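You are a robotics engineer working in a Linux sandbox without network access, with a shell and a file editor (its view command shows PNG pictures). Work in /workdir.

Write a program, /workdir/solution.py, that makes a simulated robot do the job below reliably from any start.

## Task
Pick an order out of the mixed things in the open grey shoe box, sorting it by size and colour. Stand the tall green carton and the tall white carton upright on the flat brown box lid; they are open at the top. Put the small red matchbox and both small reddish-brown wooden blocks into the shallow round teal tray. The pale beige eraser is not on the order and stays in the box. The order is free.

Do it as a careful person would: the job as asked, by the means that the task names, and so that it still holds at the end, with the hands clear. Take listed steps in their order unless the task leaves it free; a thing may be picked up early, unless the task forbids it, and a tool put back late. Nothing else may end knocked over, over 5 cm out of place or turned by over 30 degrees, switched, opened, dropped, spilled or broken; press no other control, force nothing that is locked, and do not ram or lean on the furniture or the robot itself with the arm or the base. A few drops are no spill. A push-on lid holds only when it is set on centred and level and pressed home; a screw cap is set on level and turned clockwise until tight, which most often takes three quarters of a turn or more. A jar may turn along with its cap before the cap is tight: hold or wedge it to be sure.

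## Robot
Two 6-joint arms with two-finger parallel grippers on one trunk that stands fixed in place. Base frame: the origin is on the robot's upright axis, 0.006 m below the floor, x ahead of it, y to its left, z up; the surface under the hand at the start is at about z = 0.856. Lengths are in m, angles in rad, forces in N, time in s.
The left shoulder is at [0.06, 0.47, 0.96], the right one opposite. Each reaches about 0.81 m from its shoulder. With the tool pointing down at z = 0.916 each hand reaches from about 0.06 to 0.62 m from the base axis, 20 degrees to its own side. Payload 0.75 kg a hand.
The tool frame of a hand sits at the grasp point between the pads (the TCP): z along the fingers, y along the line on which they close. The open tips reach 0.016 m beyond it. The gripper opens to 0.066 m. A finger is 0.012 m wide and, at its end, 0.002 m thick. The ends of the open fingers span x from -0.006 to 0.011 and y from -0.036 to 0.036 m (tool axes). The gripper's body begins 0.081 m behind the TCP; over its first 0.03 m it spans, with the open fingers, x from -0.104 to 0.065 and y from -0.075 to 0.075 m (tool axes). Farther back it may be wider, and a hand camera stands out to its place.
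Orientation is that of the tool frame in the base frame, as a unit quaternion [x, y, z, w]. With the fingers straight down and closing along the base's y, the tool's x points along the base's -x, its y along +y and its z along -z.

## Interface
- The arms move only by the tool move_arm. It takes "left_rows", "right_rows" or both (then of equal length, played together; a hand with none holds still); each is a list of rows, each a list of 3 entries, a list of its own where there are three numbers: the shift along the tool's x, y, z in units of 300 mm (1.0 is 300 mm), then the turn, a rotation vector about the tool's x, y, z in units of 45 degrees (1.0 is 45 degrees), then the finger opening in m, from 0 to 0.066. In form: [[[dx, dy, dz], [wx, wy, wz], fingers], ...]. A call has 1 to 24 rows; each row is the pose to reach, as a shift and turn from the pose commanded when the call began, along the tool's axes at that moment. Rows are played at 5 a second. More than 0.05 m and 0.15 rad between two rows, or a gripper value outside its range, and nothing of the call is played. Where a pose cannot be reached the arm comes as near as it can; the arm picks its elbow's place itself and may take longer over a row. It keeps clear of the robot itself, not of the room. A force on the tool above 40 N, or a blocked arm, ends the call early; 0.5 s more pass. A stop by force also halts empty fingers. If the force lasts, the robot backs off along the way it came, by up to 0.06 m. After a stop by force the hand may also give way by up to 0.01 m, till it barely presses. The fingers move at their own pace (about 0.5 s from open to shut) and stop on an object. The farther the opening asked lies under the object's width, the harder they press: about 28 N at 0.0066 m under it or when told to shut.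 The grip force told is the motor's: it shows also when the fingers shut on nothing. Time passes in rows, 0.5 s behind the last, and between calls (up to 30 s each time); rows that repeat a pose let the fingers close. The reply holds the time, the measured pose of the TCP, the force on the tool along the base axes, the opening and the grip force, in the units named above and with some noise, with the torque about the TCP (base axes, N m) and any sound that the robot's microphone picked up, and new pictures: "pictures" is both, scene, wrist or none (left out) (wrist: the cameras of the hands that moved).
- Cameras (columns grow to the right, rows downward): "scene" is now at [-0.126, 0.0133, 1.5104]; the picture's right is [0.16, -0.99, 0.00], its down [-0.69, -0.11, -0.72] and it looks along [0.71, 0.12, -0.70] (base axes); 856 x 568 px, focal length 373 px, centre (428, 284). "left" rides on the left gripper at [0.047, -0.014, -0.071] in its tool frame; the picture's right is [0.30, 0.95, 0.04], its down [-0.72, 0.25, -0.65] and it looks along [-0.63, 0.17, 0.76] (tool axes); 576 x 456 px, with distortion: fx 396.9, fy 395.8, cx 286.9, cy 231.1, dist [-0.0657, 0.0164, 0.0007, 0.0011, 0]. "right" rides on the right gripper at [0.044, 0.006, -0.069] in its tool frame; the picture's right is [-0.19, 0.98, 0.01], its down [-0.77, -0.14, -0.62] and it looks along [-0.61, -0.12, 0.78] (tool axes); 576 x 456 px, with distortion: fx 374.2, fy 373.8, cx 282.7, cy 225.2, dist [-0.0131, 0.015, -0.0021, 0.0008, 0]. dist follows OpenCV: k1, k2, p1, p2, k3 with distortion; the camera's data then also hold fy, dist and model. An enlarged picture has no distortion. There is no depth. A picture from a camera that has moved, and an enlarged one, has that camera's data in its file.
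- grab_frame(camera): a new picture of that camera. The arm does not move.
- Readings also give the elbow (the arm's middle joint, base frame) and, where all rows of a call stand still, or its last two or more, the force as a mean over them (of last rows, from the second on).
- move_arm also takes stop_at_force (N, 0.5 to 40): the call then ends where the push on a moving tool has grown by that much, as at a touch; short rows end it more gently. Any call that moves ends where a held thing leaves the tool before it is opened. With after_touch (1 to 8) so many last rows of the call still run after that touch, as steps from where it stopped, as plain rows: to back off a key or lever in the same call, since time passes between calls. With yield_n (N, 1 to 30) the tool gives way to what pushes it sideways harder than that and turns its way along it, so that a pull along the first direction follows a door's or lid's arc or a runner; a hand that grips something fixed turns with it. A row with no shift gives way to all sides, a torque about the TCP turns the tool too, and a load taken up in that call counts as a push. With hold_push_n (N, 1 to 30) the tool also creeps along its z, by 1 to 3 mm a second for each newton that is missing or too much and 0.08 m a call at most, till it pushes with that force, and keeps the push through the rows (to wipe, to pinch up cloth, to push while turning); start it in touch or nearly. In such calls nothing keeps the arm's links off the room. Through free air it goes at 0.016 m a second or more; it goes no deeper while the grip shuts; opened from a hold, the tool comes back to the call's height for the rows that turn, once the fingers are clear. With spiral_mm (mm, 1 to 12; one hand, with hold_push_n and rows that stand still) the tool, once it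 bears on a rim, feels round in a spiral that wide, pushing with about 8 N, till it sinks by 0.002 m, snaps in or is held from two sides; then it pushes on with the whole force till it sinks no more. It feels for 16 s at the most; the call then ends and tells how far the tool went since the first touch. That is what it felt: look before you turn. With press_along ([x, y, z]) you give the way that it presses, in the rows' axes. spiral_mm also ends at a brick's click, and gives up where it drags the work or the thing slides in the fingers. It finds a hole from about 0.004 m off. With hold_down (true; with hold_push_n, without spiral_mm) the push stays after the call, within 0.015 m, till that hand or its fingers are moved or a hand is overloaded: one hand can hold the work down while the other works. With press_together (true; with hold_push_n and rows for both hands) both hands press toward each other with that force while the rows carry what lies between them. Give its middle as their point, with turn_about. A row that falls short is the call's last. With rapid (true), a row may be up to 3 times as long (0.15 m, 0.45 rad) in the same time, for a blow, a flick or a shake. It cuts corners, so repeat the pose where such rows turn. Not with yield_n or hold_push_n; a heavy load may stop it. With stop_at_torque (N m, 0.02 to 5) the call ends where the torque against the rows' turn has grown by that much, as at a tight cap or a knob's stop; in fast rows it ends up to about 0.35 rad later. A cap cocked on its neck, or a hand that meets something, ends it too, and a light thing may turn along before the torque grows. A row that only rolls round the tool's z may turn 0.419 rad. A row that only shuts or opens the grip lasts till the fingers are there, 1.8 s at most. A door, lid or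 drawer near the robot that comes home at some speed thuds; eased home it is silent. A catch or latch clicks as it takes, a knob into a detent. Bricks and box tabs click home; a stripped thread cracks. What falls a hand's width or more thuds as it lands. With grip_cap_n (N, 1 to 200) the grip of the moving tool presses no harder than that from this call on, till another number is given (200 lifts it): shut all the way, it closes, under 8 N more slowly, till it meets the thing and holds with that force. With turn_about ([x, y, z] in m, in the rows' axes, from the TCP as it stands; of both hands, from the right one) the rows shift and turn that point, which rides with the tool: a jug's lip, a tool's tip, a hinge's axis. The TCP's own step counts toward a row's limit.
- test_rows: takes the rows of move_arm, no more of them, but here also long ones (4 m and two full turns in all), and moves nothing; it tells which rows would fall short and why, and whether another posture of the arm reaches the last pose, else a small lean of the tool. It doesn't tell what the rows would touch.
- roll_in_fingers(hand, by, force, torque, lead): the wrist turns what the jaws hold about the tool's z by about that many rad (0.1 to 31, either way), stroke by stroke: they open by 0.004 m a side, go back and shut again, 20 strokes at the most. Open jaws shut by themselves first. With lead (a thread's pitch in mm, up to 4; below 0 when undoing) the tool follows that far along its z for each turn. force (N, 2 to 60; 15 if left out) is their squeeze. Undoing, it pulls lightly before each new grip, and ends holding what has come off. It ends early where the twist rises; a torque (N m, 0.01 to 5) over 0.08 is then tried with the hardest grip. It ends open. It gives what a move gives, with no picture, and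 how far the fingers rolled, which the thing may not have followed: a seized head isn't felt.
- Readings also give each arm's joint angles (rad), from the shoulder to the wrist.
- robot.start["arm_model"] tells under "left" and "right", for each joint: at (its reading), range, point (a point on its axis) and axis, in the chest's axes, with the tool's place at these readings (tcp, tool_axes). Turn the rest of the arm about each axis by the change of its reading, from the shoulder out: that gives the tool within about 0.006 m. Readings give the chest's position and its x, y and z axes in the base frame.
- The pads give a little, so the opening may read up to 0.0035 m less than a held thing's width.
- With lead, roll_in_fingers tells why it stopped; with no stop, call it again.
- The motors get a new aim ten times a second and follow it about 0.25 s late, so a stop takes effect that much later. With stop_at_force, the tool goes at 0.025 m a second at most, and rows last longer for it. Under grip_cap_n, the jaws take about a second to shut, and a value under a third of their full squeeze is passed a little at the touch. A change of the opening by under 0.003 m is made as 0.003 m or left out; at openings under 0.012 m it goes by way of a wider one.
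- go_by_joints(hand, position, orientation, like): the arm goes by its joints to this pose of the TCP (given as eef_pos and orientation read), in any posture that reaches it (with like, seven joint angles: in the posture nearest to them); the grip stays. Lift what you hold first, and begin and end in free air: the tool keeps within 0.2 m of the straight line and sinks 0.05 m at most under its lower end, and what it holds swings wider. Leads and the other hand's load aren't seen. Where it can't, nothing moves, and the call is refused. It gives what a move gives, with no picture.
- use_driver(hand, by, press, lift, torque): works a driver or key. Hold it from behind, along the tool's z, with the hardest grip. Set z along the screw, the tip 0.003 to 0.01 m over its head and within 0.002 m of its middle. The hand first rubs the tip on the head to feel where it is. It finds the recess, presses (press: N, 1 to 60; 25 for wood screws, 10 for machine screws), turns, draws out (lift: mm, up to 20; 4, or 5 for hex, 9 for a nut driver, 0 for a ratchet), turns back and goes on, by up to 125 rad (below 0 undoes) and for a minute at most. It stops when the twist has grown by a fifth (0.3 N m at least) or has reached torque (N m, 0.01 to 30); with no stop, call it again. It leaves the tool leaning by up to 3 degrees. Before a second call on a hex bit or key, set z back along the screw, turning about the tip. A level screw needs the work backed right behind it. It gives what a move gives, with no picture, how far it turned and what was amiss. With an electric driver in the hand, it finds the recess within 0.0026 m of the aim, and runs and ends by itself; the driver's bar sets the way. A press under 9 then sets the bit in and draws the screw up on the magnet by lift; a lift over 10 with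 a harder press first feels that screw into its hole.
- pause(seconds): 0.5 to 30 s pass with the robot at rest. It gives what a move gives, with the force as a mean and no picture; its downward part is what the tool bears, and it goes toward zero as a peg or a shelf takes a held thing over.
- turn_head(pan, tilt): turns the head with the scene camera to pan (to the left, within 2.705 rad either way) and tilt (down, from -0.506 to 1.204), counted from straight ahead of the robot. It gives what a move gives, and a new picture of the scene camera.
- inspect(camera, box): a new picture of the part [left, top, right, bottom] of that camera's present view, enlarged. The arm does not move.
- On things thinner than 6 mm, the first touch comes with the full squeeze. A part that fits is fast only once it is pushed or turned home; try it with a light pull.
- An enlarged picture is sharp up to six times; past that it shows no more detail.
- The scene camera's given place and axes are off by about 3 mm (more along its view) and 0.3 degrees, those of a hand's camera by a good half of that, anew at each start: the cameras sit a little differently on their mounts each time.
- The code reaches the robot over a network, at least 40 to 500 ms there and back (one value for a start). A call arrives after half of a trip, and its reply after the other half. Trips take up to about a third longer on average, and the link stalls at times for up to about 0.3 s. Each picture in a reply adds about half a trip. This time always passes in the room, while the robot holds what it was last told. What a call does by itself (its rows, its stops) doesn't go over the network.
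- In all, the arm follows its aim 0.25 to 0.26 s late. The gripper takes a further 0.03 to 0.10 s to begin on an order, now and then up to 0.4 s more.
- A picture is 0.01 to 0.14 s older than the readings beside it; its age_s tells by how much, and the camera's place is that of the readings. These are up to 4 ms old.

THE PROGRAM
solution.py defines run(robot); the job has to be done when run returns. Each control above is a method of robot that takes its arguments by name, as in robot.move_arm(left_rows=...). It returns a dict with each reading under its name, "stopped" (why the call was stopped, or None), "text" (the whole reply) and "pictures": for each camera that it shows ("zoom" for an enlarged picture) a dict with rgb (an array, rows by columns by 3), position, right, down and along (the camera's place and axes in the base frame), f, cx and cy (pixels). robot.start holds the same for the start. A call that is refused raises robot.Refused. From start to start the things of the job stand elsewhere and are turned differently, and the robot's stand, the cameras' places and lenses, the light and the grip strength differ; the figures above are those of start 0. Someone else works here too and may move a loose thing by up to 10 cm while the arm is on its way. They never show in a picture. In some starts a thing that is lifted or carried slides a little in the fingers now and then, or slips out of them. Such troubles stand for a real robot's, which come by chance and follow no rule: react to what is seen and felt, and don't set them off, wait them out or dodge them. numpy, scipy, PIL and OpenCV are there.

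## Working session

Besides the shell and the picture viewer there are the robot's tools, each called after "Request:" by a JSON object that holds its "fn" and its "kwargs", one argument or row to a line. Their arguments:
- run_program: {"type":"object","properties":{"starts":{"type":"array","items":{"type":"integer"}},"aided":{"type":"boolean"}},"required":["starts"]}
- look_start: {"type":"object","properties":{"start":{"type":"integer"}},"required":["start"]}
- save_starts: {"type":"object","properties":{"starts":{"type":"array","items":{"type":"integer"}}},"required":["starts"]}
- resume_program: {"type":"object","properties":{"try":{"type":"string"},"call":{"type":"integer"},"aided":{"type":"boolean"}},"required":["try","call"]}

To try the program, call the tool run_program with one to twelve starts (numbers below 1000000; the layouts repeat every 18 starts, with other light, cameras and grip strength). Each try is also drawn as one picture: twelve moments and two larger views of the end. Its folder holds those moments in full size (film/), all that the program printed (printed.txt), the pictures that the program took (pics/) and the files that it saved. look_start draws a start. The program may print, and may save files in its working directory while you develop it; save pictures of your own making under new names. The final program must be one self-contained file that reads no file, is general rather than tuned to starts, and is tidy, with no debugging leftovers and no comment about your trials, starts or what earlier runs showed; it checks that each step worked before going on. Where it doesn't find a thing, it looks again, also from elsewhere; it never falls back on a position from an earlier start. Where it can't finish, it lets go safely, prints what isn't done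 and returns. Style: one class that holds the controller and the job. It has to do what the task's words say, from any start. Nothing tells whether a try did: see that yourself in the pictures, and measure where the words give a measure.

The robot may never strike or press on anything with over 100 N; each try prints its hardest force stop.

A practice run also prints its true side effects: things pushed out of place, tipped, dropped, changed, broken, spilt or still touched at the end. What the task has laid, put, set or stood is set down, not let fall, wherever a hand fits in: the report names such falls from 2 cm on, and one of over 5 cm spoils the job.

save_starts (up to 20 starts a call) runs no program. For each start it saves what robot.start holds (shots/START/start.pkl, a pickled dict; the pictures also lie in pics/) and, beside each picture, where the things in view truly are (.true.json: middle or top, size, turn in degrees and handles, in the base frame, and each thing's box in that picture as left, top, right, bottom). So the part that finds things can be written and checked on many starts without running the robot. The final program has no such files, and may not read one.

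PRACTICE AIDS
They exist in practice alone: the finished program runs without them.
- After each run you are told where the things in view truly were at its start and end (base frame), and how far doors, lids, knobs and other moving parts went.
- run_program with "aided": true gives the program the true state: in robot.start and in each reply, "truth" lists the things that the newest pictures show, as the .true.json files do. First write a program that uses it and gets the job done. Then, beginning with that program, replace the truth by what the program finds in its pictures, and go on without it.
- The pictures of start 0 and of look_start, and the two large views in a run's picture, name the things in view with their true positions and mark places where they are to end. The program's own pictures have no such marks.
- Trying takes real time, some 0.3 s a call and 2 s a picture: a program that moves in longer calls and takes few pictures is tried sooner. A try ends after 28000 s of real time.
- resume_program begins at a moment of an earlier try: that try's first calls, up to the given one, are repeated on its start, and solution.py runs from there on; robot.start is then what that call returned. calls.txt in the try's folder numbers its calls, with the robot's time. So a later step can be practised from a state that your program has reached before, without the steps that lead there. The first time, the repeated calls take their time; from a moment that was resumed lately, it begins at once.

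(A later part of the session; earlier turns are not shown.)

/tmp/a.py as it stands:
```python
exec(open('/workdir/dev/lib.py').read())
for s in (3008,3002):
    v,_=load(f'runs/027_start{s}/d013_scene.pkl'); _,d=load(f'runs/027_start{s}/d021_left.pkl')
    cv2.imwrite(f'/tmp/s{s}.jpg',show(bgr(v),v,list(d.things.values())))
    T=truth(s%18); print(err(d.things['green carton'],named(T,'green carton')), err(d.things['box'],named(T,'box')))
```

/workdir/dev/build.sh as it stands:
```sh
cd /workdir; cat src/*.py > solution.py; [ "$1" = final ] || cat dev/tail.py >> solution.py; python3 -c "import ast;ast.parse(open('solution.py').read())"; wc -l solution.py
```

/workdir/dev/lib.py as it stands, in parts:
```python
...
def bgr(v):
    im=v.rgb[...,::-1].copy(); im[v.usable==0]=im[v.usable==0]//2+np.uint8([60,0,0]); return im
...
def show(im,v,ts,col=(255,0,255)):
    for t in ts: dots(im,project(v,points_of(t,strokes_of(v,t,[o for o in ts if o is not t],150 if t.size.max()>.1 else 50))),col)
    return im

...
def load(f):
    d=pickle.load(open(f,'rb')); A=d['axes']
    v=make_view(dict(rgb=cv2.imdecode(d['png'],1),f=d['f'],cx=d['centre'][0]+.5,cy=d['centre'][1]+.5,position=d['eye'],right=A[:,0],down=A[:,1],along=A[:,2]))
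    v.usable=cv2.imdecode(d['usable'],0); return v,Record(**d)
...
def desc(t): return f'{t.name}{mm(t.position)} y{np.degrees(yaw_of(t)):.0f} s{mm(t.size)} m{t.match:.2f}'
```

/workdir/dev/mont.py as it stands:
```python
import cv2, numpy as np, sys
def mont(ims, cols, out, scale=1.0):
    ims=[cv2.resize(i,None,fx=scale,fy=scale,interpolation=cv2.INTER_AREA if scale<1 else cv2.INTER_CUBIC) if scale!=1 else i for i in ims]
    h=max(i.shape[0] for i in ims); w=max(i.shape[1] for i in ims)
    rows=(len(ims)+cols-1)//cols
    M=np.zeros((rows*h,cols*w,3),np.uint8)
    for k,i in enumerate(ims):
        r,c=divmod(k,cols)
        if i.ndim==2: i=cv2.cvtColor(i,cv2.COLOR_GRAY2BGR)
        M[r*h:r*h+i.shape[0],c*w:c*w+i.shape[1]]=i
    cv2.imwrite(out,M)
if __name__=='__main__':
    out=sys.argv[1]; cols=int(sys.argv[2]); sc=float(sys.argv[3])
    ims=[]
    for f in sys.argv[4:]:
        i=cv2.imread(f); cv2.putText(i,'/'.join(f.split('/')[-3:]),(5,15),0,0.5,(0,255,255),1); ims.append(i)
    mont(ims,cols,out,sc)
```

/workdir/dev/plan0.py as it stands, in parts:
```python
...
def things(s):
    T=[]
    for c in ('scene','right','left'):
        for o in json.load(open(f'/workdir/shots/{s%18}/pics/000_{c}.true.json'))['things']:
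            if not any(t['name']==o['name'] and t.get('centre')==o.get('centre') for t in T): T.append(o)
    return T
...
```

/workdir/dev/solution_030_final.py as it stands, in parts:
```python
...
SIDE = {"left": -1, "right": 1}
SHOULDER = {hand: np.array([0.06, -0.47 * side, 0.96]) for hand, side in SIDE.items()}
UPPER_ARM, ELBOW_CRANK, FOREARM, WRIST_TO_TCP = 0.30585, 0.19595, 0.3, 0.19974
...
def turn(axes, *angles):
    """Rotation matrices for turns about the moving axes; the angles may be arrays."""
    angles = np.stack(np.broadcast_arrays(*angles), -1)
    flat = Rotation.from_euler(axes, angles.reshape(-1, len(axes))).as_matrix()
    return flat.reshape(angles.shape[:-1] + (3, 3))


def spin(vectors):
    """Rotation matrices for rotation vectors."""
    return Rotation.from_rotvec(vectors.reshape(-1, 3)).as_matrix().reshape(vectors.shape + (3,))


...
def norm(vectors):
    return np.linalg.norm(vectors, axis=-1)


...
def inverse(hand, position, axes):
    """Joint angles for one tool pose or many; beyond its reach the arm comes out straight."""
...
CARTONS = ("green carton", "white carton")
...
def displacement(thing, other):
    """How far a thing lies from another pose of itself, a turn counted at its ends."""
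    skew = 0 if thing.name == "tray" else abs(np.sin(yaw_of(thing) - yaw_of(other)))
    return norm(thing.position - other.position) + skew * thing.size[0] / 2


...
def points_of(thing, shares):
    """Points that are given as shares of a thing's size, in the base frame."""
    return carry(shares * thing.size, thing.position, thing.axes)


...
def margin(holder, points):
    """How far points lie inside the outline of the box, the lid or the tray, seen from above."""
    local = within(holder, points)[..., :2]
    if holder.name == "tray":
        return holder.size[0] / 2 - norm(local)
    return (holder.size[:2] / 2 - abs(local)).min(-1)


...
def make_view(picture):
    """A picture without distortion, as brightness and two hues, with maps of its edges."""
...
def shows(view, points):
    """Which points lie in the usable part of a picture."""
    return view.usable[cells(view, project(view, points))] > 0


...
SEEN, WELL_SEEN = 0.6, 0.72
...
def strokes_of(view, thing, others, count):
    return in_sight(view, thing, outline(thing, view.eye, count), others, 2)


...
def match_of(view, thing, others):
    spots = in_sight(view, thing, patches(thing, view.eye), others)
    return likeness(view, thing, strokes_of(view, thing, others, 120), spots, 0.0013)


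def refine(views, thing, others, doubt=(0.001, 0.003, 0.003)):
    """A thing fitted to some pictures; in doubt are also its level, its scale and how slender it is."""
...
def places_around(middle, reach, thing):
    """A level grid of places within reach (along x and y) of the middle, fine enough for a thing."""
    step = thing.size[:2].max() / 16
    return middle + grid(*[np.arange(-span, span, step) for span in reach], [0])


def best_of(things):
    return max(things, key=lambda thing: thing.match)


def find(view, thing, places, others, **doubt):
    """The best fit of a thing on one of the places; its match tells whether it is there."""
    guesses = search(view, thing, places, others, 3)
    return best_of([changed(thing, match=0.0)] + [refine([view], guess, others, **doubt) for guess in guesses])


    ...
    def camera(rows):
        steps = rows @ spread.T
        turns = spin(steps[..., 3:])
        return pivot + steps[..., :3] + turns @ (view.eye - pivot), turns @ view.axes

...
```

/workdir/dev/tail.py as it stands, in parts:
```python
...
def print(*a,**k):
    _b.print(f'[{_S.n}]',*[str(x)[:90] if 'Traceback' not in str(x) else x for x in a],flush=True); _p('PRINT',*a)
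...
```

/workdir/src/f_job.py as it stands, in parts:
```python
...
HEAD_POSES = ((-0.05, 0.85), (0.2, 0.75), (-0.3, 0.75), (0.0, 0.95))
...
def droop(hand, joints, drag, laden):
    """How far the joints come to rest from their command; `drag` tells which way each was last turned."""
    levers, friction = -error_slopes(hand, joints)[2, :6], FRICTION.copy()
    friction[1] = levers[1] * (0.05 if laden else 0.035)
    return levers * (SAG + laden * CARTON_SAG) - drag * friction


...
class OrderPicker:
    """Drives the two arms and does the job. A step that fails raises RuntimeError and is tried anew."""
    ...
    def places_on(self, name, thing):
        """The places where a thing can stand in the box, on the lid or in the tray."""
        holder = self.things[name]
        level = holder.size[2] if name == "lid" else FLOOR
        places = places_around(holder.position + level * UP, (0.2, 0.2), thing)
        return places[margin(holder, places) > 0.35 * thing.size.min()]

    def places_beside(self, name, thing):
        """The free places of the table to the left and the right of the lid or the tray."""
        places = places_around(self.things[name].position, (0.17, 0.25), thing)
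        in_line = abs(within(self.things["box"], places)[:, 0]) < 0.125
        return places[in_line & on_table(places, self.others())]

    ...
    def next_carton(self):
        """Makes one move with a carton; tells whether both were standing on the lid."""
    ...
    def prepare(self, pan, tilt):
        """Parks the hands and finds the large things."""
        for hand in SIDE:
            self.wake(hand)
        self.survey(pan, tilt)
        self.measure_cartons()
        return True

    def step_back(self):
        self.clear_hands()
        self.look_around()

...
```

```bash
cd /workdir && cat src/d_find.py dev/tail.py; cat dev/lib.py | head -60
```

```text
# ---------------------------------------------------------------- finding things

# The least and the most brightness, redness and yellowness of each thing, as logarithms.
COLOURS = {
    "box": ((4.3, -0.2, -0.25), (6, 0.15, 0.2)), "lid": ((3.3, 0.16, 0.13), (5.3, 0.56, 0.6)),
    "tray": ((3.3, -3, -0.3), (6, -0.5, 0.35)), "green carton": ((3, -3, 0.36), (6, -0.15, 3)),
    "white carton": ((4.7, -0.15, -0.2), (6, 0.12, 0.22))}
SEEN, WELL_SEEN = 0.6, 0.72
SMALL_DOUBT, CARTON_DOUBT = (0.001, 0.037, 0.015), (0.001, 0.04, 0.035)


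def coloured(view, name):
    """Mask of the pixels that have the colour of a thing."""
    if name not in view.masks:
        low, high = COLOURS[name]
        view.masks[name] = ((view.colour > low) & (view.colour < high)).all(-1)
    return view.masks[name]


def in_sight(view, thing, shares, others, group=1):
    """Those of a thing's points, or groups of points, that no thing hides."""
    cuboids = solids(*others) + (solids(thing) if thing.name == "box" else [])
    return shares[np.repeat(~hidden(view.eye, points_of(thing, shares[::group]), cuboids), group)]


def strokes_of(view, thing, others, count):
    return in_sight(view, thing, outline(thing, view.eye, count), others, 2)


def likeness(view, thing, strokes, spots, tolerance):
    """How well a picture bears out one pose of a thing or many, from 0 to 1, by edges and colour."""
    at = cells(view, project(view, points_of(thing, spots)))
    colour = (np.where(view.usable[at], coloured(view, thing.name)[at], 0.5).sum(-1) + 0.5) / (len(spots) + 1)
    distance = np.median(norm(thing.position + thing.size[2] * UP - view.eye))
    edges = edge_score(view, project(view, points_of(thing, strokes)), max(1.5, tolerance * view.f / distance))
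    return (2 * edges + colour) / 3


def match_of(view, thing, others):
    spots = in_sight(view, thing, patches(thing, view.eye), others)
    return likeness(view, thing, strokes_of(view, thing, others, 120), spots, 0.0013)


def refine(views, thing, others, doubt=(0.001, 0.003, 0.003)):
    """A thing fitted to some pictures; in doubt are also its level, its scale and how slender it is."""
    step = min(0.008, thing.size.max() / 16)
    ray = thing.position + thing.size[2] * UP - views[0].eye

    def varied(rows):
        x, y, yaw, rise, scale, stretch = np.moveaxis(rows * [step, step, 0.08, *doubt], -1, 0)[..., None]
        slide = (rise + (scale + stretch) * thing.size[2]) * ray / ray[2] * [1, 1, 0]
        return changed(thing, position=thing.position + np.concatenate([x, y, rise], -1) + slide,
                       axes=turn("Z", yaw_of(thing) + yaw[..., 0]),
                       size=thing.size * (1 + scale + stretch * [-1, -1, 1])[..., None, :])

    def sketch(view, strokes):
        return view, lambda rows: project(view, points_of(varied(rows), strokes))

    outlines = [strokes_of(view, thing, others, 150 if thing.size.max() > 0.1 else 50) for view in views]
    outlines = [strokes[np.repeat(shows(view, points_of(thing, strokes[::2])), 2)]
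                for view, strokes in zip(views, outlines)]
    sketches = [sketch(view, strokes) for view, strokes in zip(views, outlines) if len(strokes) > 20]
    if not sketches:
        return changed(thing, match=0.0)
    result = varied(fit(sketches, 800)[0])
    result.size = result.size[0]
    result.match = max(match_of(view, result, others) for view in views) * has_room(result, others)
    return result


def has_room(thing, others):
    """Whether a thing, in one pose or many, stands clear of the others."""
    spine = np.c_[[-0.25, 0, 0.25], np.zeros(3), np.full(3, 0.5)]
    return gaps(points_of(thing, spine), solids(*others)).min(-1) > 0.35 * thing.size.min()


def search(view, thing, places, others, count):
    """The likeliest poses of a thing that stands on one of the places, turned any way."""
    places = places[shows(view, places + thing.size[2] * UP)]
    if not len(places):
        return []
    step = thing.size[:2].max() / 16
    walls = [other for other in others if other.name == "box" and thing.name in CARTONS]
    poses = []
    for yaw in [0] if thing.name == "tray" else np.arange(-0.5, 0.5, 1 / 24) * np.pi:
        trials = changed(thing, position=places, axes=turn("Z", yaw))
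        model = changed(trials, position=places.mean(0))
        scores = likeness(view, trials, strokes_of(view, model, walls, 60), patches(model, view.eye), 0.6 * step)
        poses.append(np.c_[places, np.full(len(places), yaw), scores][has_room(trials, others)])
    poses, found = np.concatenate(poses), []
    while len(poses) and len(found) < count:
        best = poses[poses[:, 4].argmax()]
        found.append(changed(thing, position=best[:3], axes=turn("Z", best[3])))
        poses = poses[(norm(poses[:, :2] - best[:2]) > 3 * step) | (abs(np.sin(poses[:, 3] - best[3])) > 0.4)]
    return found


def places_around(middle, reach, thing):
    """A level grid of places within reach (along x and y) of the middle, fine enough for a thing."""
    step = thing.size[:2].max() / 16
    return middle + grid(*[np.arange(-span, span, step) for span in reach], [0])


def best_of(things):
    return max(things, key=lambda thing: thing.match)


def find(view, thing, places, others, **doubt):
    """The best fit of a thing on one of the places; its match tells whether it is there."""
    guesses = search(view, thing, places, others, 3)
    return best_of([changed(thing, match=0.0)] + [refine([view], guess, others, **doubt) for guess in guesses])


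def mark_small(view, ground, is_table):
    """Sets the colours of the small things apart from that of the ground on which they lie."""
    usual = np.median(view.colour[cells(view, project(view, ground))], axis=0)
    light, red, yellow = np.moveaxis(view.colour - usual, -1, 0)
    reddish = (red - 0.3 * np.minimum(yellow, 0) > 0.085) & (view.colour[..., 1] > 0.1)
    if is_table:
        # The table is as red as the blocks, so there the outline has to tell.
        reddish = 0.68 * (view.colour[..., 1] > 0.3)
    view.masks.update(dict.fromkeys(SMALL, reddish), eraser=(red < -0.03) & (light > 0.1))


def sorted_by_colour(view, thing, others):
    """A small thing refitted as the matchbox if its top has two colours, and otherwise as a block."""
    steps = np.linspace(-0.36, 0.36, 9)
    _, red, yellow = view.colour[cells(view, project(view, points_of(thing, grid(steps, steps / 2, [1]))))].T
    name = "matchbox" if np.ptp(np.percentile(red - yellow, [8, 92])) > 0.22 else "block"
    if name == thing.name or thing.size[2] > thing.size[1]:
        return thing
    height = USUAL_SIZE[name][2]
    top = unproject(view, project(view, points_of(thing, UP[None])), thing.position[2] + height)[0]
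    other = new_thing(name, top - height * UP, yaw_of(thing))
    return changed(refine([view], other, others, SMALL_DOUBT), match=thing.match)


def find_small(view, places, others, names=SMALL, most=SMALL_COUNT):
    """The small things that lie on these places, on whichever face."""
    tops = places + 0.017 * UP
    open_to_view = shows(view, tops) & ~hidden(view.eye, tops, solids(*others))
    places, tops, found = places[open_to_view], tops[open_to_view], []
    if len(places) < 30:
        return found
    mark_small(view, places, on_table(places[0], others))
    width = max(2, int(0.006 * view.f / np.median(norm(tops - view.eye))))
    core = cv2.erode((coloured(view, names[0]) > 0) & view.usable, np.ones((width, width)))
    while len(found) < most:
        for thing in others + found:
            if thing.size.max() < 0.1:
                core[silhouette(view, corners(thing), width // 2)] = 0
        near = cv2.dilate(core, np.ones((4 * width, 4 * width))) > 0
        spots, best = places[near[cells(view, project(view, tops))]], None
        for face in ([0, 1, 2], [0, 2, 1], [1, 2, 0]):
            shapes = [new_thing(name, places[0], size=np.array(USUAL_SIZE[name])[face]) for name in names]
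            fitted = best_of(find(view, shape, spots, others + found, doubt=SMALL_DOUBT) for shape in shapes)
            if best is None or fitted.match > max(best.match + 0.08, WELL_SEEN):
                best = fitted
            if best.match > WELL_SEEN:
                break
        if best.match < SEEN:
            break
        found.append(sorted_by_colour(view, best, others + found) if best.name in SMALL else best)
    return found


def find_again(view, thing, others):
    """A thing as a close view shows it: in its place, unless it fits clearly better nearby."""
    places = places_around(thing.position, (0.06, 0.06), thing)
    if thing.name in SMALL:
        shown = shows(view, places)
        mark_small(view, places[shown] if shown.any() else places, on_table(thing.position, others))
    else:
        # In the hand's shadow a carton's colour tells nothing.
        view.masks[thing.name] = np.full(view.usable.shape, 0.5)
    seen, rival = refine([view], thing, others), find(view, thing, places, others)
    return rival if rival.match > seen.match + 0.08 else seen


def align(view, pivot, covariance, landmarks, others):
    """Shifts a hand's camera, and turns it about the pivot, until the landmarks fit its picture.

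    Gives the view so moved, that shift and turn, their covariance, and how well the edges fit.
    """
    strokes = np.concatenate([
        points_of(thing, strokes_of(view, thing, [other for other in landmarks + others if other is not thing],
                                    int(500 * thing.size[:2].mean()))) for thing in landmarks])
    strokes = strokes[np.repeat((abs(project(view, strokes[::2]) - view.centre) < view.centre + 20).all(-1), 2)]
    if shows(view, strokes[::2]).sum() < 15:
        return view, np.zeros(6), covariance, 0.0
    spread = np.linalg.cholesky(covariance)

    def camera(rows):
        steps = rows @ spread.T
        turns = spin(steps[..., 3:])
        return pivot + steps[..., :3] + turns @ (view.eye - pivot), turns @ view.axes

    values, rest = fit([(view, lambda rows: project(view, strokes, *camera(rows)))], 3000)
    moved = changed(view, **dict(zip(("eye", "axes"), camera(values))))
    strokes = strokes[np.repeat(shows(moved, strokes[::2]), 2)]
    return moved, spread @ values, spread @ rest @ spread.T, edge_score(moved, project(moved, strokes), 1.5)




# ================= DEV TAIL
import time as _t, pickle as _pk, traceback as _tb, builtins as _b
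np.set_printoptions(precision=1,suppress=True,linewidth=220)
_S=Record(n=0,me=None,k=0,log=[],view=None)
def _p(*a):
    with open('log.txt','a') as f: _b.print(f'[{_S.n:3d} {_S.me.readings["time_s"]:3.0f}]',*a,file=f)
def print(*a,**k):
    _b.print(f'[{_S.n}]',*[str(x)[:90] if 'Traceback' not in str(x) else x for x in a],flush=True); _p('PRINT',*a)
def _mm(x): return np.rint(np.asarray(x)*1000).astype(int)
def _d(t): return f'{t.name}{_mm(t.position)} y{np.degrees(yaw_of(t)):.0f} s{_mm(t.size)} m{t.match:.2f}'
def _pd(p):
    if p.cost>99: return 'none'
    g=p.grasp
    return f'{p.cost:.1f} {g.hand} {p.thing.name} g{g.cost:.1f} w{getattr(g,"width",0)*1000:.0f}/{g.opening*1000:.0f} {np.rint(Rotation.from_matrix(g.axes@DOWN).as_euler("ZXY",degrees=True)).astype(int)} off{_mm(g.offset)} back{_mm(g.back)} -> {getattr(getattr(p,"holder",0),"name","DRAG")}{_mm(p.place)} tw{np.degrees(p.twist):.0f}'
def _save(v,ts,tag):
    im=v.rgb[...,::-1].copy(); im[v.usable==0]=im[v.usable==0]//2+np.uint8([60,0,0])
    for t in ts:
        for a in project(v,points_of(t,strokes_of(v,t,[o for o in ts if o is not t],150 if t.size.max()>.1 else 40)))[::2]:
            if abs(a).max()<3000: cv2.circle(im,(int(a[0]*16),int(a[1]*16)),16,(255,0,255),-1,cv2.LINE_AA,4)
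    cv2.imwrite(f'v{_S.n:03d}_{tag}.jpg',im)
def _wrap(name,after):
    f=getattr(OrderPicker,name)
    def g(self,*a,**k):
        _S.me=self; r=f(self,*a,**k); after(self,r,*a,**k); return r
    setattr(OrderPicker,name,g)
def _gw(name,after):
    f=globals()[name]
    def g(*a,**k):
        r=f(*a,**k); after(r,*a,**k); return r
    globals()[name]=g
def _call(s,r,c,**k):
    _S.n+=1
    ex=[l for l in r['text'].split('\n') if not l.startswith(('left_','right_','time_s','chest','head','stops so')) and 'joints allow' not in l and 'pics/' not in l]
    if c=='go_by_joints': _p('anchor',k['hand'],_mm(np.array(r[k['hand']+'_eef_pos'])-k['position']),r['stopped'] or '')
    if c in('move_arm','pause') and (ex or r['stopped']): _p('TEXT',ex,[s.joints(h).round(2).tolist() for h in SIDE if h+'_rows' in k])
_wrap('call',_call)
def _follow(s,r,h,P,A,pace=.033):
    if pace<.03 or norm(r)>.008: _p(' ',h[0],_mm(s.pose(h)[0]),'lag',_mm(r),'F',np.rint(s.readings[h+'_contact_force']).astype(int),'M',round(float(np.cross(s.pose(h)[1][:,1],UP)@s.readings[h+'_moment']),2),'w',_mm(s.readings[h+'_grip_width']))
_wrap('follow',_follow)
_wrap('set_fingers',lambda s,r,h,o,**k:'pictures' in k or _p('  fingers',h,round(o,3),s.readings[h+'_grip_width'],s.readings[h+'_finger_force']))
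def _keep(s,r,*a,**k):
    _S.view=r
    _pk.dump(dict(png=cv2.imencode('.png',r.rgb)[1],f=r.f,centre=r.centre,eye=r.eye,axes=r.axes,usable=cv2.imencode('.png',r.usable)[1],things=s.things,small=s.small,
        poses={h:s.pose(h) for h in SIDE},errors={h:s.arms[h].errors for h in SIDE},widths={h:s.readings[h+'_grip_width'] for h in SIDE}),open(f'd{_S.n:03d}_{a[0] if isinstance(a[0],str) else "scene"}.pkl','wb'))
def _play(s,r,h,P,A,**k):
    r=s.readings
    _S.log.append(dict(n=_S.n,hand=h,cmd=inverse(h,P[-1],A[-1]),q=s.joints(h),laden=s.arms[h].laden,drag=s.arms[h].drag,F=r[h+'_contact_force'],M=r[h+'_moment'],w=r[h+'_grip_width'],opening=s.arms[h].opening))
_wrap('play',_play)
_wrap('scene_view',_keep); _wrap('hand_view',_keep)
_gw('align',lambda r,*a:_p('  align',_mm(r[1]),f'{r[3]:.2f}'))
_gw('find_again',lambda r,v,t,o:(_p('again',_d(r),'shift',_mm(r.position-t.position)),_save(v,o+[r],'again')))
_gw('find_small',lambda r,v,p,o,*a:(_p('small:',*map(_d,r)),_save(v,o+r,'small')))
_wrap('survey',lambda s,r,*a:[_p('survey',_d(t)) for t in s.things.values()])
_wrap('measure_cartons',lambda s,r:[_p('measured',_d(s.things[n])) for n in CARTONS])
_wrap('calibrate',lambda s,r,h:(_p('calibrated',h,_mm(s.arms[h].errors)),[_save(v,s.others(),f'cal{i}') for i,v in enumerate(r)]))
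_wrap('look_around',lambda s,r,*a:(_p('around',r,*[_d(t) if r else f'{t.match:.2f}' for t in s.things.values()]),_save(_S.view,list(s.things.values()),'around')))
_wrap('plan_next',lambda s,r,*a:_p('PLAN',_pd(r)))
def run(robot):
    t0=_t.time()
    try: OrderPicker(robot).work()
    except Exception: print(_tb.format_exc())
    _pk.dump(_S.log,open('moves.pkl','wb'))
    _p('END real',round(_t.time()-t0),'cpu',round(_t.process_time()),'MB',__import__('resource').getrusage(0).ru_maxrss>>10)
import sys,glob,pickle,json,time; sys.path.insert(0,'/workdir/dev')
for _f in sorted(glob.glob('/workdir/src/*.py')): exec(compile(open(_f).read(),_f,'exec'))
from mont import mont
from plan0 import things as true_things
np.set_printoptions(precision=1,suppress=True,linewidth=220)
NM={'pasta box':'green carton','fragrant rice box':'white carton','shoe box':'box','box lid':'lid','matchbox':'matchbox','cedar block':'block','suede eraser':'eraser','teal lid':'tray'}
def conv(o):
    n=NM.get(o['name'])
    if n is None: return None
    if n=='tray': return new_thing(n,np.array(o['top'])-[0,0,.004],0)
    p=[*o['centre'][:2],o['foot_top_z'][0]]; y=np.radians(o.get('yaw',0))
    if n=='box': return new_thing(n,p,y+np.pi/2)
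    if n=='lid': return new_thing(n,p,y+np.pi/2)
    return new_thing(n,p,y,o['size'])
def truth(s): return [t for t in map(conv,true_things(s)) if t]+([new_thing('matchbox',[.286,-.209,.858],np.radians(-92),[.05,.028,.013])] if s%18==17 else [])
def named(T,n): return [t for t in T if t.name==n][0]
def dots(im,st,col=(255,0,255)):
    for a in st[0::2]:
        if abs(a).max()<3000: cv2.circle(im,(int(a[0]*16),int(a[1]*16)),16,col,-1,cv2.LINE_AA,4)
def bgr(v):
    im=v.rgb[...,::-1].copy(); im[v.usable==0]=im[v.usable==0]//2+np.uint8([60,0,0]); return im
def label(im,t): cv2.putText(im,t,(5,20),0,.6,(0,255,255),2); return im
def err(a,t):
    dy=(np.degrees(yaw_of(a)-yaw_of(t))+90)%180-90
    return f"{a.name[:5]:5s} {a.match:.2f} d{np.round((a.position-t.position)*1000).astype(int)} {dy:4.0f} s{np.round((a.size-t.size)*1000).astype(int)}"
def show(im,v,ts,col=(255,0,255)):
    for t in ts: dots(im,project(v,points_of(t,strokes_of(v,t,[o for o in ts if o is not t],150 if t.size.max()>.1 else 50))),col)
    return im

def fake(s):
    st=pickle.load(open(f'/workdir/shots/{s}/start.pkl','rb'))
    me=OrderPicker(Record(start=st,Refused=ValueError)); T=truth(s)
    me.things={t.name:t for t in T if t.name in HOLDERS+CARTONS}; me.small=[t for t in T if t.name not in me.things]
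    for t in T: t.match=.9
    return me
def load(f):
    d=pickle.load(open(f,'rb')); A=d['axes']
    v=make_view(dict(rgb=cv2.imdecode(d['png'],1),f=d['f'],cx=d['centre'][0]+.5,cy=d['centre'][1]+.5,position=d['eye'],right=A[:,0],down=A[:,1],along=A[:,2]))
    v.usable=cv2.imdecode(d['usable'],0); return v,Record(**d)
def mm(x): return np.rint(np.asarray(x)*1000).astype(int)
def desc(t): return f'{t.name}{mm(t.position)} y{np.degrees(yaw_of(t)):.0f} s{mm(t.size)} m{t.match:.2f}'
```

```bash
cd /workdir && bash dev/build.sh && tail -3 solution.py
```

```text
1711 solution.py
    except Exception: print(_tb.format_exc())
    _pk.dump(_S.log,open('moves.pkl','wb'))
    _p('END real',round(_t.time()-t0),'cpu',round(_t.process_time()),'MB',__import__('resource').getrusage(0).ru_maxrss>>10)
```

Request:
{"fn": "run_program", "kwargs": {
  "starts": [5005]
}}

```text
start 5005: the program ran to its end; ended at 485 s after 190 calls; force stops 0; side effects: none; picture: runs/031_start5005/film.png
truly, at the start (base frame, m): pasta box middle [0.376, 0.097, 0.945], turned -8.0 degrees; box lid middle [0.378, 0.311, 0.869], turned -94.0 degrees; fragrant rice box middle [0.36, 0.012, 0.946], turned 3.0 degrees; matchbox middle [0.431, -0.054, 0.862], turned -145.0 degrees; teal lid top [0.362, -0.369, 0.855], turned -19.0 degrees; cedar block middle [0.375, -0.068, 0.866], turned 91.0 degrees; cedar block middle [0.307, -0.075, 0.866], turned 81.0 degrees; shoe box middle [0.361, -0.026, 0.912], turned -93.0 degrees; suede eraser middle [0.399, -0.149, 0.865], turned -93.0 degrees; tub lid middle [0.362, -0.369, 0.862], turned -19.0 degrees; left table drawer middle [0.431, 0.148, 0.751], slid to 0.0 (shut 0.0, open 0.32); left sneaker's shoelace middle [0.627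, 0.038, 0.88]; lace end middle [0.641, -0.121, 0.908]; shoe tongue middle [0.667, -0.103, 0.945], turned to -1.1 degrees (shut 0.0, open 60.0); drinking glass middle [0.626, -0.31, 0.906], turned -93.0 degrees; serving spoon middle [0.539, -0.399, 0.918], turned -91.0 degrees
truly, at the end (base frame, m): pasta box middle [0.386, 0.372, 0.976], turned 7.0 degrees; box lid middle [0.378, 0.311, 0.869], turned -94.0 degrees; fragrant rice box middle [0.377, 0.26, 0.977], turned 2.0 degrees; matchbox middle [0.34, -0.402, 0.862], turned -95.0 degrees; teal lid top [0.363, -0.368, 0.855], turned -19.0 degrees; cedar block middle [0.4, -0.363, 0.866], turned 74.0 degrees; cedar block middle [0.338, -0.335, 0.866], turned 82.0 degrees; serving spoon middle [0.539, -0.399, 0.918], turned -91.0 degrees; tub lid middle [0.363, -0.368, 0.862], turned -19.0 degrees; steel bowl middle [0.621, -0.43, 0.977], turned -93.0 degrees; mesh scourer middle [0.541, -0.525, 0.897]; table spoon middle [0.555, -0.382, 0.874], turned -94.0 degrees; fork middle [0.567, -0.375, 0.873], turned 87.0 degrees; plastic salad plate middle [0.687, -0.476, 0.967], turned -93.0 degrees; wooden stirring paddle middle [0.627, -0.359, 0.917], turned -93.0 degrees; drinking glass middle [0.626, -0.31, 0.906], turned -93.0 degrees
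truly, parts that move: left table drawer slides from 0 (shut) to 320 (open) mm: 0 at the start, 0 to 0 on the way, 0 at the end; shoe tongue turns from 0 (shut) to 60 (open) degrees: -1.1 at the start, -1.1 to 0.1 on the way, -1.1 at the end; right table drawer slides from 0 (shut) to 320 (open) mm: 0 at the start, 0 to 0 on the way, 0 at the end; left eyelet flap turns from 0 (shut) to 95 (open) degrees: -0.6 at the start, -0.6 to -0.6 on the way, -0.6 at the end; right eyelet flap turns from 0 (shut) to 95 (open) degrees: -0.4 at the start, -0.4 to -0.4 on the way, -0.4 at the end
[190] The order is complete.
```

```bash
cd /workdir && grep -n "around\|PLAN\|measured" runs/031_start5005/log.txt | head -20 | cut -c1-260; ls runs/031_start5005/*.pkl | head -30; cat runs/030_start5005/pics/083_zoom.json
```

```text
13:[ 17  35] measured green carton[373  97 850] y-8 s[125  58 182] m0.78
14:[ 17  35] measured white carton[356  11 849] y1 s[124  52 186] m0.84
15:[ 17  35] PLAN 0.7 left green carton g0.6 w58/66 [180   0  30] off[ -8   0 145] back[ 0  0 89] -> lid[379 377 881] tw15
28:[ 32  77] around False 0.88 0.76 0.82 0.78 0.86
30:[ 34  81] around False 0.88 0.76 0.82 0.78 0.87
39:[ 47 110] around False 0.87 0.79 0.81 0.80 0.84
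40:[ 47 110] PLAN 0.5 left white carton g0.4 w52/66 [180   0  42] off[ -9   0 147] back[ 0  0 91] -> lid[370 264 881] tw0
53:[ 62 152] around False 0.88 0.75 0.81 0.38 0.84
55:[ 64 157] around False 0.88 0.77 0.81 0.35 0.84
65:[ 78 188] around False 0.88 0.76 0.81 0.82 0.82
66:[ 79 188] around False 0.88 0.78 0.81 0.79 0.81
74:[ 86 210] PLAN 0.1 right block g0.1 w48/66 [-90   0   0] off[ 0 -3 16] back[ 0  0 55] -> tray[ 398 -368  849] tw-15
87:[101 256] around False 0.72 0.75 0.81 0.80 0.81
89:[103 262] around False 0.73 0.77 0.81 0.79 0.82
100:[118 296] around False 0.73 0.75 0.88 0.80 0.80
105:[121 307] PLAN 0.4 right block g0.1 w47/66 [ 90   0 -16] off[ 0  0 18] back[ 0 -7 53] -> tray[ 338 -334  849] tw0
118:[136 350] around False 0.73 0.75 0.85 0.79 0.81
120:[138 356] around False 0.73 0.77 0.71 0.79 0.81
131:[153 390] around False 0.72 0.76 0.84 0.80 0.81
136:[156 402] PLAN 0.9 right matchbox g0.5 w28/50 [-10   0 -32] off[-3  0 18] back[-29   5  47] -> tray[ 338 -407  849] tw60
runs/031_start5005/d010_scene.pkl
runs/031_start5005/d011_scene.pkl
runs/031_start5005/d012_scene.pkl
runs/031_start5005/d013_scene.pkl
runs/031_start5005/d015_left.pkl
runs/031_start5005/d017_left.pkl
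runs/031_start5005/d021_left.pkl
runs/031_start5005/d032_scene.pkl
runs/031_start5005/d034_scene.pkl
runs/031_start5005/d047_scene.pkl
runs/031_start5005/d051_left.pkl
runs/031_start5005/d062_scene.pkl
runs/031_start5005/d064_scene.pkl
runs/031_start5005/d078_scene.pkl
runs/031_start5005/d079_scene.pkl
runs/031_start5005/d080_scene.pkl
runs/031_start5005/d082_right.pkl
runs/031_start5005/d084_right.pkl
runs/031_start5005/d086_right.pkl
runs/031_start5005/d090_right.pkl
runs/031_start5005/d101_scene.pkl
runs/031_start5005/d103_scene.pkl
runs/031_start5005/d118_scene.pkl
runs/031_start5005/d119_scene.pkl
runs/031_start5005/d121_right.pkl
runs/031_start5005/d125_right.pkl
runs/031_start5005/d136_scene.pkl
runs/031_start5005/d138_scene.pkl
runs/031_start5005/d153_scene.pkl
runs/031_start5005/d154_scene.pkl
{"position": [-0.1288, -0.004, 1.5039], "right": [-0.0515, -0.9987, 0.0001], "down": [-0.7498, 0.0387, -0.6606], "along": [0.6597, -0.0341, -0.7508], "f": 483.2, "cx": 467.2, "cy": 308.6, "age_s": 0.036}
```

```bash
cd /workdir && cat > dev/t40.py <<'EOF'
from lib import *
from PIL import Image
v0,d=load('/workdir/runs/031_start5005/d062_scene.pkl')
j=json.load(open('/workdir/runs/030_start5005/pics/083_zoom.json')); j['rgb']=np.array(Image.open('/workdir/runs/030_start5005/pics/083_zoom.png').convert('RGB'))
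v=make_view(j)
K=lambda w:np.array([[w.f,0,w.centre[0]],[0,w.f,w.centre[1]],[0,0,1]])
H=K(v)@v.axes.T@v0.axes@np.linalg.inv(K(v0))
v.usable=v.usable*cv2.warpPerspective(v0.usable,H,v.usable.shape[::-1],flags=cv2.INTER_NEAREST,borderValue=1)
T=d.things; g=T['green carton']; others=[t for t in T.values() if t is not g]
me=OrderPicker.__new__(OrderPicker); me.things=T; me.small=[]
ims=[]
for w in (v,v0):
    print('stay',match_of(w,g,others))
    fs=[find(w,g,p,others) for p in (me.places_on('box',g),me.places_on('lid',g),me.places_beside('lid',g))]
    for f in fs: print(desc(f))
    im=show(bgr(w),w,others+[best_of(fs)]); show(im,w,[g],(0,255,255)); ims.append(im[:450,:520])
cv2.imwrite('/tmp/o.png',cv2.resize(np.hstack(ims),None,fx=1.5,fy=1.5))
EOF
cd dev && python t40.py
```

```text
stay 0.3795647834431935
green carton[ 275 -123  850] y86 s[125  58 182] m0.25
green carton[360 444 881] y78 s[125  58 182] m0.44
green carton[391 566 845] y74 s[125  58 182] m0.46
stay 0.38226099139702713
green carton[ 266 -118  850] y86 s[125  58 183] m0.27
green carton[342 431 881] y79 s[125  58 182] m0.44
green carton[380 566 845] y88 s[125  58 182] m0.49
```

View /tmp/o.png

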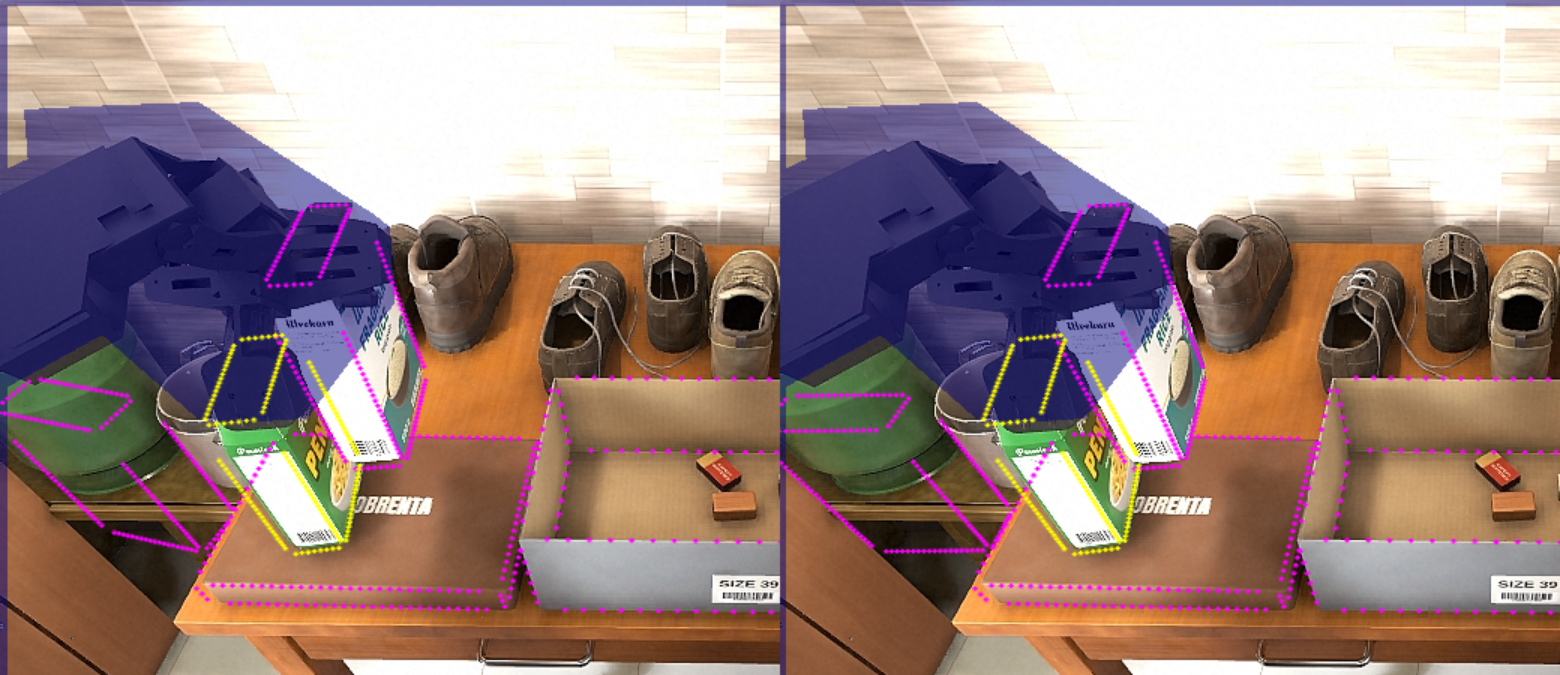

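```bash
cd /workdir && cat src/a_geom.py | sed -n 1,90p; ls shots | head -30; cat runs/030_start5005/pics/018_left.json; echo; cat runs/030_start5005/pics/000_left.json
```

```text
"""Picks an order out of a shoe box: two cartons onto the lid, three small things into the tray.

Things are found by fitting their outlines to the edges in the pictures. The shoe box serves as
the landmark by which each hand camera corrects the pose that its arm reports. Grasps are chosen
from a grid of candidates by reach and by the room that is left around the hand; a thing that is
hard to deliver is first moved within the box. Each move is planned from a new look at the things.
"""
import contextlib
import functools
import itertools
from types import SimpleNamespace as Record

import cv2
import numpy as np
from scipy.spatial.transform import Rotation

# ---------------------------------------------------------------- the arms

SIDE = {"left": -1, "right": 1}
SHOULDER = {hand: np.array([0.06, -0.47 * side, 0.96]) for hand, side in SIDE.items()}
UPPER_ARM, ELBOW_CRANK, FOREARM, WRIST_TO_TCP = 0.30585, 0.19595, 0.3, 0.19974
TOOL_IN_LINK = np.array([[0.0, 0, 1], [0, 1, 0], [-1, 0, 0]])
DOWN = np.diag([-1.0, 1, -1])
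UP = np.array([0.0, 0, 1])
OPEN = 0.066


def turn(axes, *angles):
    """Rotation matrices for turns about the moving axes; the angles may be arrays."""
    angles = np.stack(np.broadcast_arrays(*angles), -1)
    flat = Rotation.from_euler(axes, angles.reshape(-1, len(axes))).as_matrix()
    return flat.reshape(angles.shape[:-1] + (3, 3))


def spin(vectors):
    """Rotation matrices for rotation vectors."""
    return Rotation.from_rotvec(vectors.reshape(-1, 3)).as_matrix().reshape(vectors.shape + (3,))


def spin_vector(matrix):
    return Rotation.from_matrix(matrix).as_rotvec()


def norm(vectors):
    return np.linalg.norm(vectors, axis=-1)


def unit(vectors):
    return vectors / np.maximum(norm(vectors), 1e-9)[..., None]


def carry(points, position, axes):
    """Points of a frame in the base frame, for one pose of that frame or for many."""
    return points @ np.swapaxes(axes, -1, -2) + np.asarray(position)[..., None, :]


def forward(hand, joints):
    """Position and axes of the tool for one set of joint angles or many."""
    side = SIDE[hand]
    waist, shoulder, elbow, roll, pitch, twist = np.moveaxis(joints, -1, 0)
    upper_arm = turn("ZY", side * waist, shoulder + ELBOW_CRANK)
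    forearm = turn("ZYX", side * waist, shoulder + elbow - np.pi / 2, side * roll)
    link = forearm @ turn("YX", pitch, side * twist)
    tcp = UPPER_ARM * upper_arm[..., 2] + FOREARM * forearm[..., 0] + WRIST_TO_TCP * link[..., 0]
    return SHOULDER[hand] + tcp, link @ TOOL_IN_LINK


def inverse(hand, position, axes):
    """Joint angles for one tool pose or many; beyond its reach the arm comes out straight."""
    side = SIDE[hand]
    wrist = position - WRIST_TO_TCP * axes[..., 2] - SHOULDER[hand]
    heading = np.arctan2(wrist[..., 1], wrist[..., 0])
    cosine = (norm(wrist) ** 2 - UPPER_ARM ** 2 - FOREARM ** 2) / (2 * UPPER_ARM * FOREARM)
    bend = np.arccos(np.clip(cosine, -1, 1))
    lean = (np.arctan2(norm(wrist[..., :2]), wrist[..., 2])
            - np.arctan2(FOREARM * np.sin(bend), UPPER_ARM + FOREARM * np.cos(bend)))
    rest = np.swapaxes(turn("ZY", heading, lean + bend - np.pi / 2), -1, -2) @ axes @ TOOL_IN_LINK.T
    return np.stack([side * heading, lean - ELBOW_CRANK, bend + ELBOW_CRANK,
                     side * np.arctan2(rest[..., 1, 0], -rest[..., 2, 0]),
                     np.arccos(np.clip(rest[..., 0, 0], -1, 1)),
                     side * np.arctan2(rest[..., 0, 1], rest[..., 0, 2])], -1)


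def error_slopes(hand, joints):
    """Shift and turn of the tool for an error in each joint's zero and in the place of the arm."""
    positions, axes = forward(hand, joints + np.r_[np.zeros((1, 6)), 1e-4 * np.eye(6)])
    steps = np.c_[positions[1:] - positions[0], spin_vector(axes[1:] @ axes[0].T)]
    return np.c_[steps.T / 1e-4, np.eye(6, 3)]


0
1
10
11
12
13
14
15
16
17
2
3
4
5
6
7
8
9
{"position": [0.2978, 0.0364, 1.2638], "right": [-0.9575, -0.2522, -0.1398], "down": [-0.214, 0.9464, -0.2421], "along": [0.1934, -0.202, -0.9601], "f": 408.8, "cx": 291.3, "cy": 227.3, "fy": 409.0, "dist": [-0.0785, 0.0356, -0.0009, -0.0005, 0], "model": "radial", "age_s": 0.036}
{"position": [0.2545, 0.1685, 1.1576], "right": [-0.2914, 0.9566, -0.0012], "down": [0.7647, 0.2337, 0.6004], "along": [0.5747, 0.1741, -0.7996], "f": 408.8, "cx": 291.3, "cy": 227.3, "fy": 409.0, "dist": [-0.0785, 0.0356, -0.0009, -0.0005, 0], "model": "radial", "age_s": 0.044}
```

Request:
{"fn": "save_starts", "kwargs": {
  "starts": [5005]
}}

```text
shots/5005: start.pkl, pics/000_scene.true.json, pics/000_right.true.json, pics/000_left.true.json
```

```bash
cd /workdir && cat > dev/t41.py <<'EOF'
from lib import *
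from PIL import Image
D='/workdir/runs/030_start5005/pics/'
def pic(n):
    j=json.load(open(D+n+'.json')); j['rgb']=np.array(Image.open(D+n+'.png').convert('RGB')); return j
st=pickle.load(open('/workdir/shots/5005/start.pkl','rb'))
queue=['011_scene','012_zoom','013_zoom','014_zoom','015_zoom','018_left','021_left','027_left','042_zoom','044_zoom','063_zoom','069_left','083_zoom','087_zoom']
v0,d=load('/workdir/runs/031_start5005/d062_scene.pkl')
class R:
    start=st; Refused=KeyError
    def setq(s,h,q):
        upper=turn("ZY",SIDE[h]*q[0],q[1]+ELBOW_CRANK)
        return {f'{h}_joint angles':np.insert(q,2,0).tolist(),f'{h}_elbow':(SHOULDER[h]+UPPER_ARM*upper[:,2]).tolist(),'stopped':None,'text':''}
    def go_by_joints(s,**k): return dict(stopped=None,text='')
    def turn_head(s,**k): return dict(pictures=dict(scene=pic(queue.pop(0))))
    def inspect(s,**k):
        n=queue.pop(0); p=pic(n); b=k['box']; sc=me.scene
        print(n,'box asked',b,'centre',(b[0]+b[2])/2,(b[1]+b[3])/2,'centre of saved',(np.array([428,284])-[p['cx'],p['cy']])/p['f']*sc.f+sc.centre+.5, 'w',856/p['f']*sc.f,b[2]-b[0])
        return dict(pictures=dict(zoom=p))
    def move_arm(s,pictures=None,grip_cap_n=None,**k):
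        h='left' if 'left_rows' in k else 'right'; row=k[h+'_rows'][-1]; a=me.arms[h]; o,f=a.command
        q=inverse(h,o+f@np.array(row[0])*.3,f@spin(np.array(row[1])*np.pi/4)); q=q+droop(h,q,a.drag,a.laden)
        r=s.setq(h,q); r[h+'_grip_width']=row[2] or W[0]
        if pictures:
            p=pic(queue.pop(0)); v=make_view(p); A=v.axes@a.camera.axes.T
            r.update(s.setq(h,inverse(h,v.eye-A@a.camera.eye,A))); r['pictures']={h:p}
        return r
me=OrderPicker(R()); W=[.056]
f0=find
def find(*a,**k):
    r=f0(*a,**k); print('   find',desc(r)); return r
la=me.look_around
def look(h=None):
    r=la(h); print('around',r,*[desc(t) for t in me.things.values()],sep='\n      '); return r
me.look_around=look
me.prepare(*HEAD_POSES[0]); print(*map(desc,me.things.values()),sep='\n')
me.set_down=lambda *a:None
me.next_carton(); me.step_back(); W[0]=.05
me.next_carton()
EOF
cd dev && python t41.py 2>&1 | tail -70
```

```text
box[357 -26 846] y-4 s[220 320 120] m0.78
lid[375 321 845] y-4 s[208 307  35] m0.80
tray[ 356 -368  845] y-1 s[207 207  21] m0.85
green carton[371  97 850] y-8 s[123  57 183] m0.79
white carton[355  11 849] y2 s[124  52 186] m0.86
042_zoom box asked [0, 93, 775, 432] centre 387.5 262.5 centre of saved [387.5 261.5] w 774.94688221709 775
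around
      False
      box[357 -26 846] y-4 s[220 320 120] m0.86
      lid[375 321 845] y-4 s[208 307  35] m0.76
      tray[ 356 -368  845] y-1 s[207 207  21] m0.82
      green carton[ 379  377 1016] y7 s[123  57 183] m0.79
      white carton[355  11 849] y2 s[124  52 186] m0.86
044_zoom box asked [0, 156, 775, 432] centre 387.5 294.0 centre of saved [387.5 293.5] w 774.94688221709 775
around
      False
      box[357 -26 846] y-4 s[220 320 120] m0.89
      lid[375 321 845] y-4 s[208 307  35] m0.76
      tray[ 356 -368  845] y-1 s[207 207  21] m0.82
      green carton[379 377 906] y7 s[123  57 183] m0.79
      white carton[355  11 849] y2 s[124  52 186] m0.86
063_zoom box asked [13, 168, 775, 432] centre 394.0 300.0 centre of saved [393.  299.5] w 763.8807947019867 762
around
      False
      box[357 -26 846] y-4 s[220 320 120] m0.89
      lid[375 321 845] y-4 s[208 307  35] m0.79
      tray[ 356 -368  845] y-1 s[207 207  21] m0.83
      green carton[379 377 881] y7 s[123  57 183] m0.83
      white carton[355  11 849] y2 s[124  52 186] m0.86
083_zoom box asked [13, 92, 775, 432] centre 394.0 262.0 centre of saved [393. 262.] w 763.8807947019867 762
around
      True
      box[357 -26 846] y-4 s[220 320 120] m0.89
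      lid[375 321 845] y-4 s[208 307  35] m0.78
      tray[ 356 -368  845] y-1 s[207 207  21] m0.82
      green carton[401 590 846] y-37 s[123  57 184] m0.61
      white carton[ 370  264 1016] y2 s[124  52 186] m0.86
087_zoom box asked [0, 91, 775, 432] centre 387.5 261.5 centre of saved [387.5 261.5] w 774.94688221709 775
around
      False
      box[357 -26 846] y-4 s[220 320 120] m0.88
      lid[375 321 845] y-4 s[208 307  35] m0.77
      tray[ 356 -368  845] y-1 s[207 207  21] m0.82
      green carton[401 590 846] y-37 s[123  57 184] m0.44
      white carton[ 379  377 1016] y2 s[124  52 186] m0.86
Traceback (most recent call last):
  File "/workdir/dev/t41.py", line 39, in <module>
    me.next_carton()
    ~~~~~~~~~~~~~~^^
  File "/workdir/src/f_job.py", line 587, in next_carton
    self.carry_out(plan)
    ~~~~~~~~~~~~~~^^^^^^
  File "/workdir/src/f_job.py", line 516, in carry_out
    rest = placed(self.deliver(plan))
                  ~~~~~~~~~~~~^^^^^^
  File "/workdir/src/f_job.py", line 472, in deliver
    if self.look_around(thing):
       ~~~~~~~~~~~~~~~~^^^^^^^
  File "/workdir/dev/t41.py", line 34, in look
    r=la(h); print('around',r,*[desc(t) for t in me.things.values()],sep='\n      '); return r
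  File "/workdir/src/f_job.py", line 291, in look_around
    view = self.scene_view(np.concatenate([corners(thing) for thing in self.things.values()]), 0.1)
  File "/workdir/src/f_job.py", line 173, in scene_view
    view = make_view(self.call("inspect", camera="scene", box=box.ravel().tolist())["pictures"]["zoom"])
                     ~~~~~~~~~^^^^^^^^^^^^^^^^^^^^^^^^^^^^^^^^^^^^^^^^^^^^^^^^^^^^^
  File "/workdir/src/f_job.py", line 57, in call
    reply = getattr(self.robot, control)(**arguments)
  File "/workdir/dev/t41.py", line 17, in inspect
    n=queue.pop(0); p=pic(n); b=k['box']; sc=me.scene
IndexError: pop from empty list
```

```bash
cd /workdir && cat > dev/t42.py <<'EOF'
from lib import *
import re,os
from multiprocessing import Pool
def job(f):
    v,d=load(f); T=d.things; me=OrderPicker.__new__(OrderPicker); me.things=T; me.small=d.small; out=[]
    holding=min(d.widths.values())<.062 and any(norm(d.poses[h][0]-[.33,SHOULDER[h][1],1.18])>.04 for h in SIDE)
    for n,t in T.items():
        if n in CARTONS and t.position[2]>T['lid'].position[2]+T['lid'].size[2]+.01: continue
        if n in CARTONS and holding and t.position[2]>T['box'].position[2]+.02 and margin(T['box'],t.position)>0: continue
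        o=[x for x in T.values() if x is not t]; m=match_of(v,t,o)
        if m>WELL_SEEN: continue
        s=strokes_of(v,t,o,120); masked=1-shows(v,points_of(t,s)).mean() if len(s) else 1
        r=refine([v],t,o)
        G=[places_around(t.position,(.14,.14),t)]
        if n in CARTONS: G=[me.places_on('box',t),me.places_on('lid',t),me.places_beside('lid',t)]
        fs=[find(v,t,p,o) for p in G]
        out.append(dict(f=f,name=n,holding=holding,m=m,masked=masked,n=len(s)//2,ref=r.match,refd=displacement(r,t),riv=[(x.match,displacement(x,t),norm(x.position-t.position)) for x in fs]))
    return out
if __name__=='__main__':
    fs=[]
    for D in sorted(glob.glob('/workdir/runs/02[678]_*')+glob.glob('/workdir/runs/031_*')):
        for l in open(D+'/log.txt'):
            m=re.match(r'\[\s*(\d+)\s+\d+\] around',l)
            if m and os.path.exists(f'{D}/d{int(m[1]):03d}_scene.pkl'): fs.append(f'{D}/d{int(m[1]):03d}_scene.pkl')
    print(len(fs),flush=True)
    with Pool(2) as p: R=sum(p.map(job,fs,4),[])
    pickle.dump(R,open('/tmp/t42.pkl','wb'))
EOF
cd dev && time OMP_NUM_THREADS=1 python t42.py
```

```text
777
real	8m34.040s
user	16m46.641s
sys	0m7.521s
```

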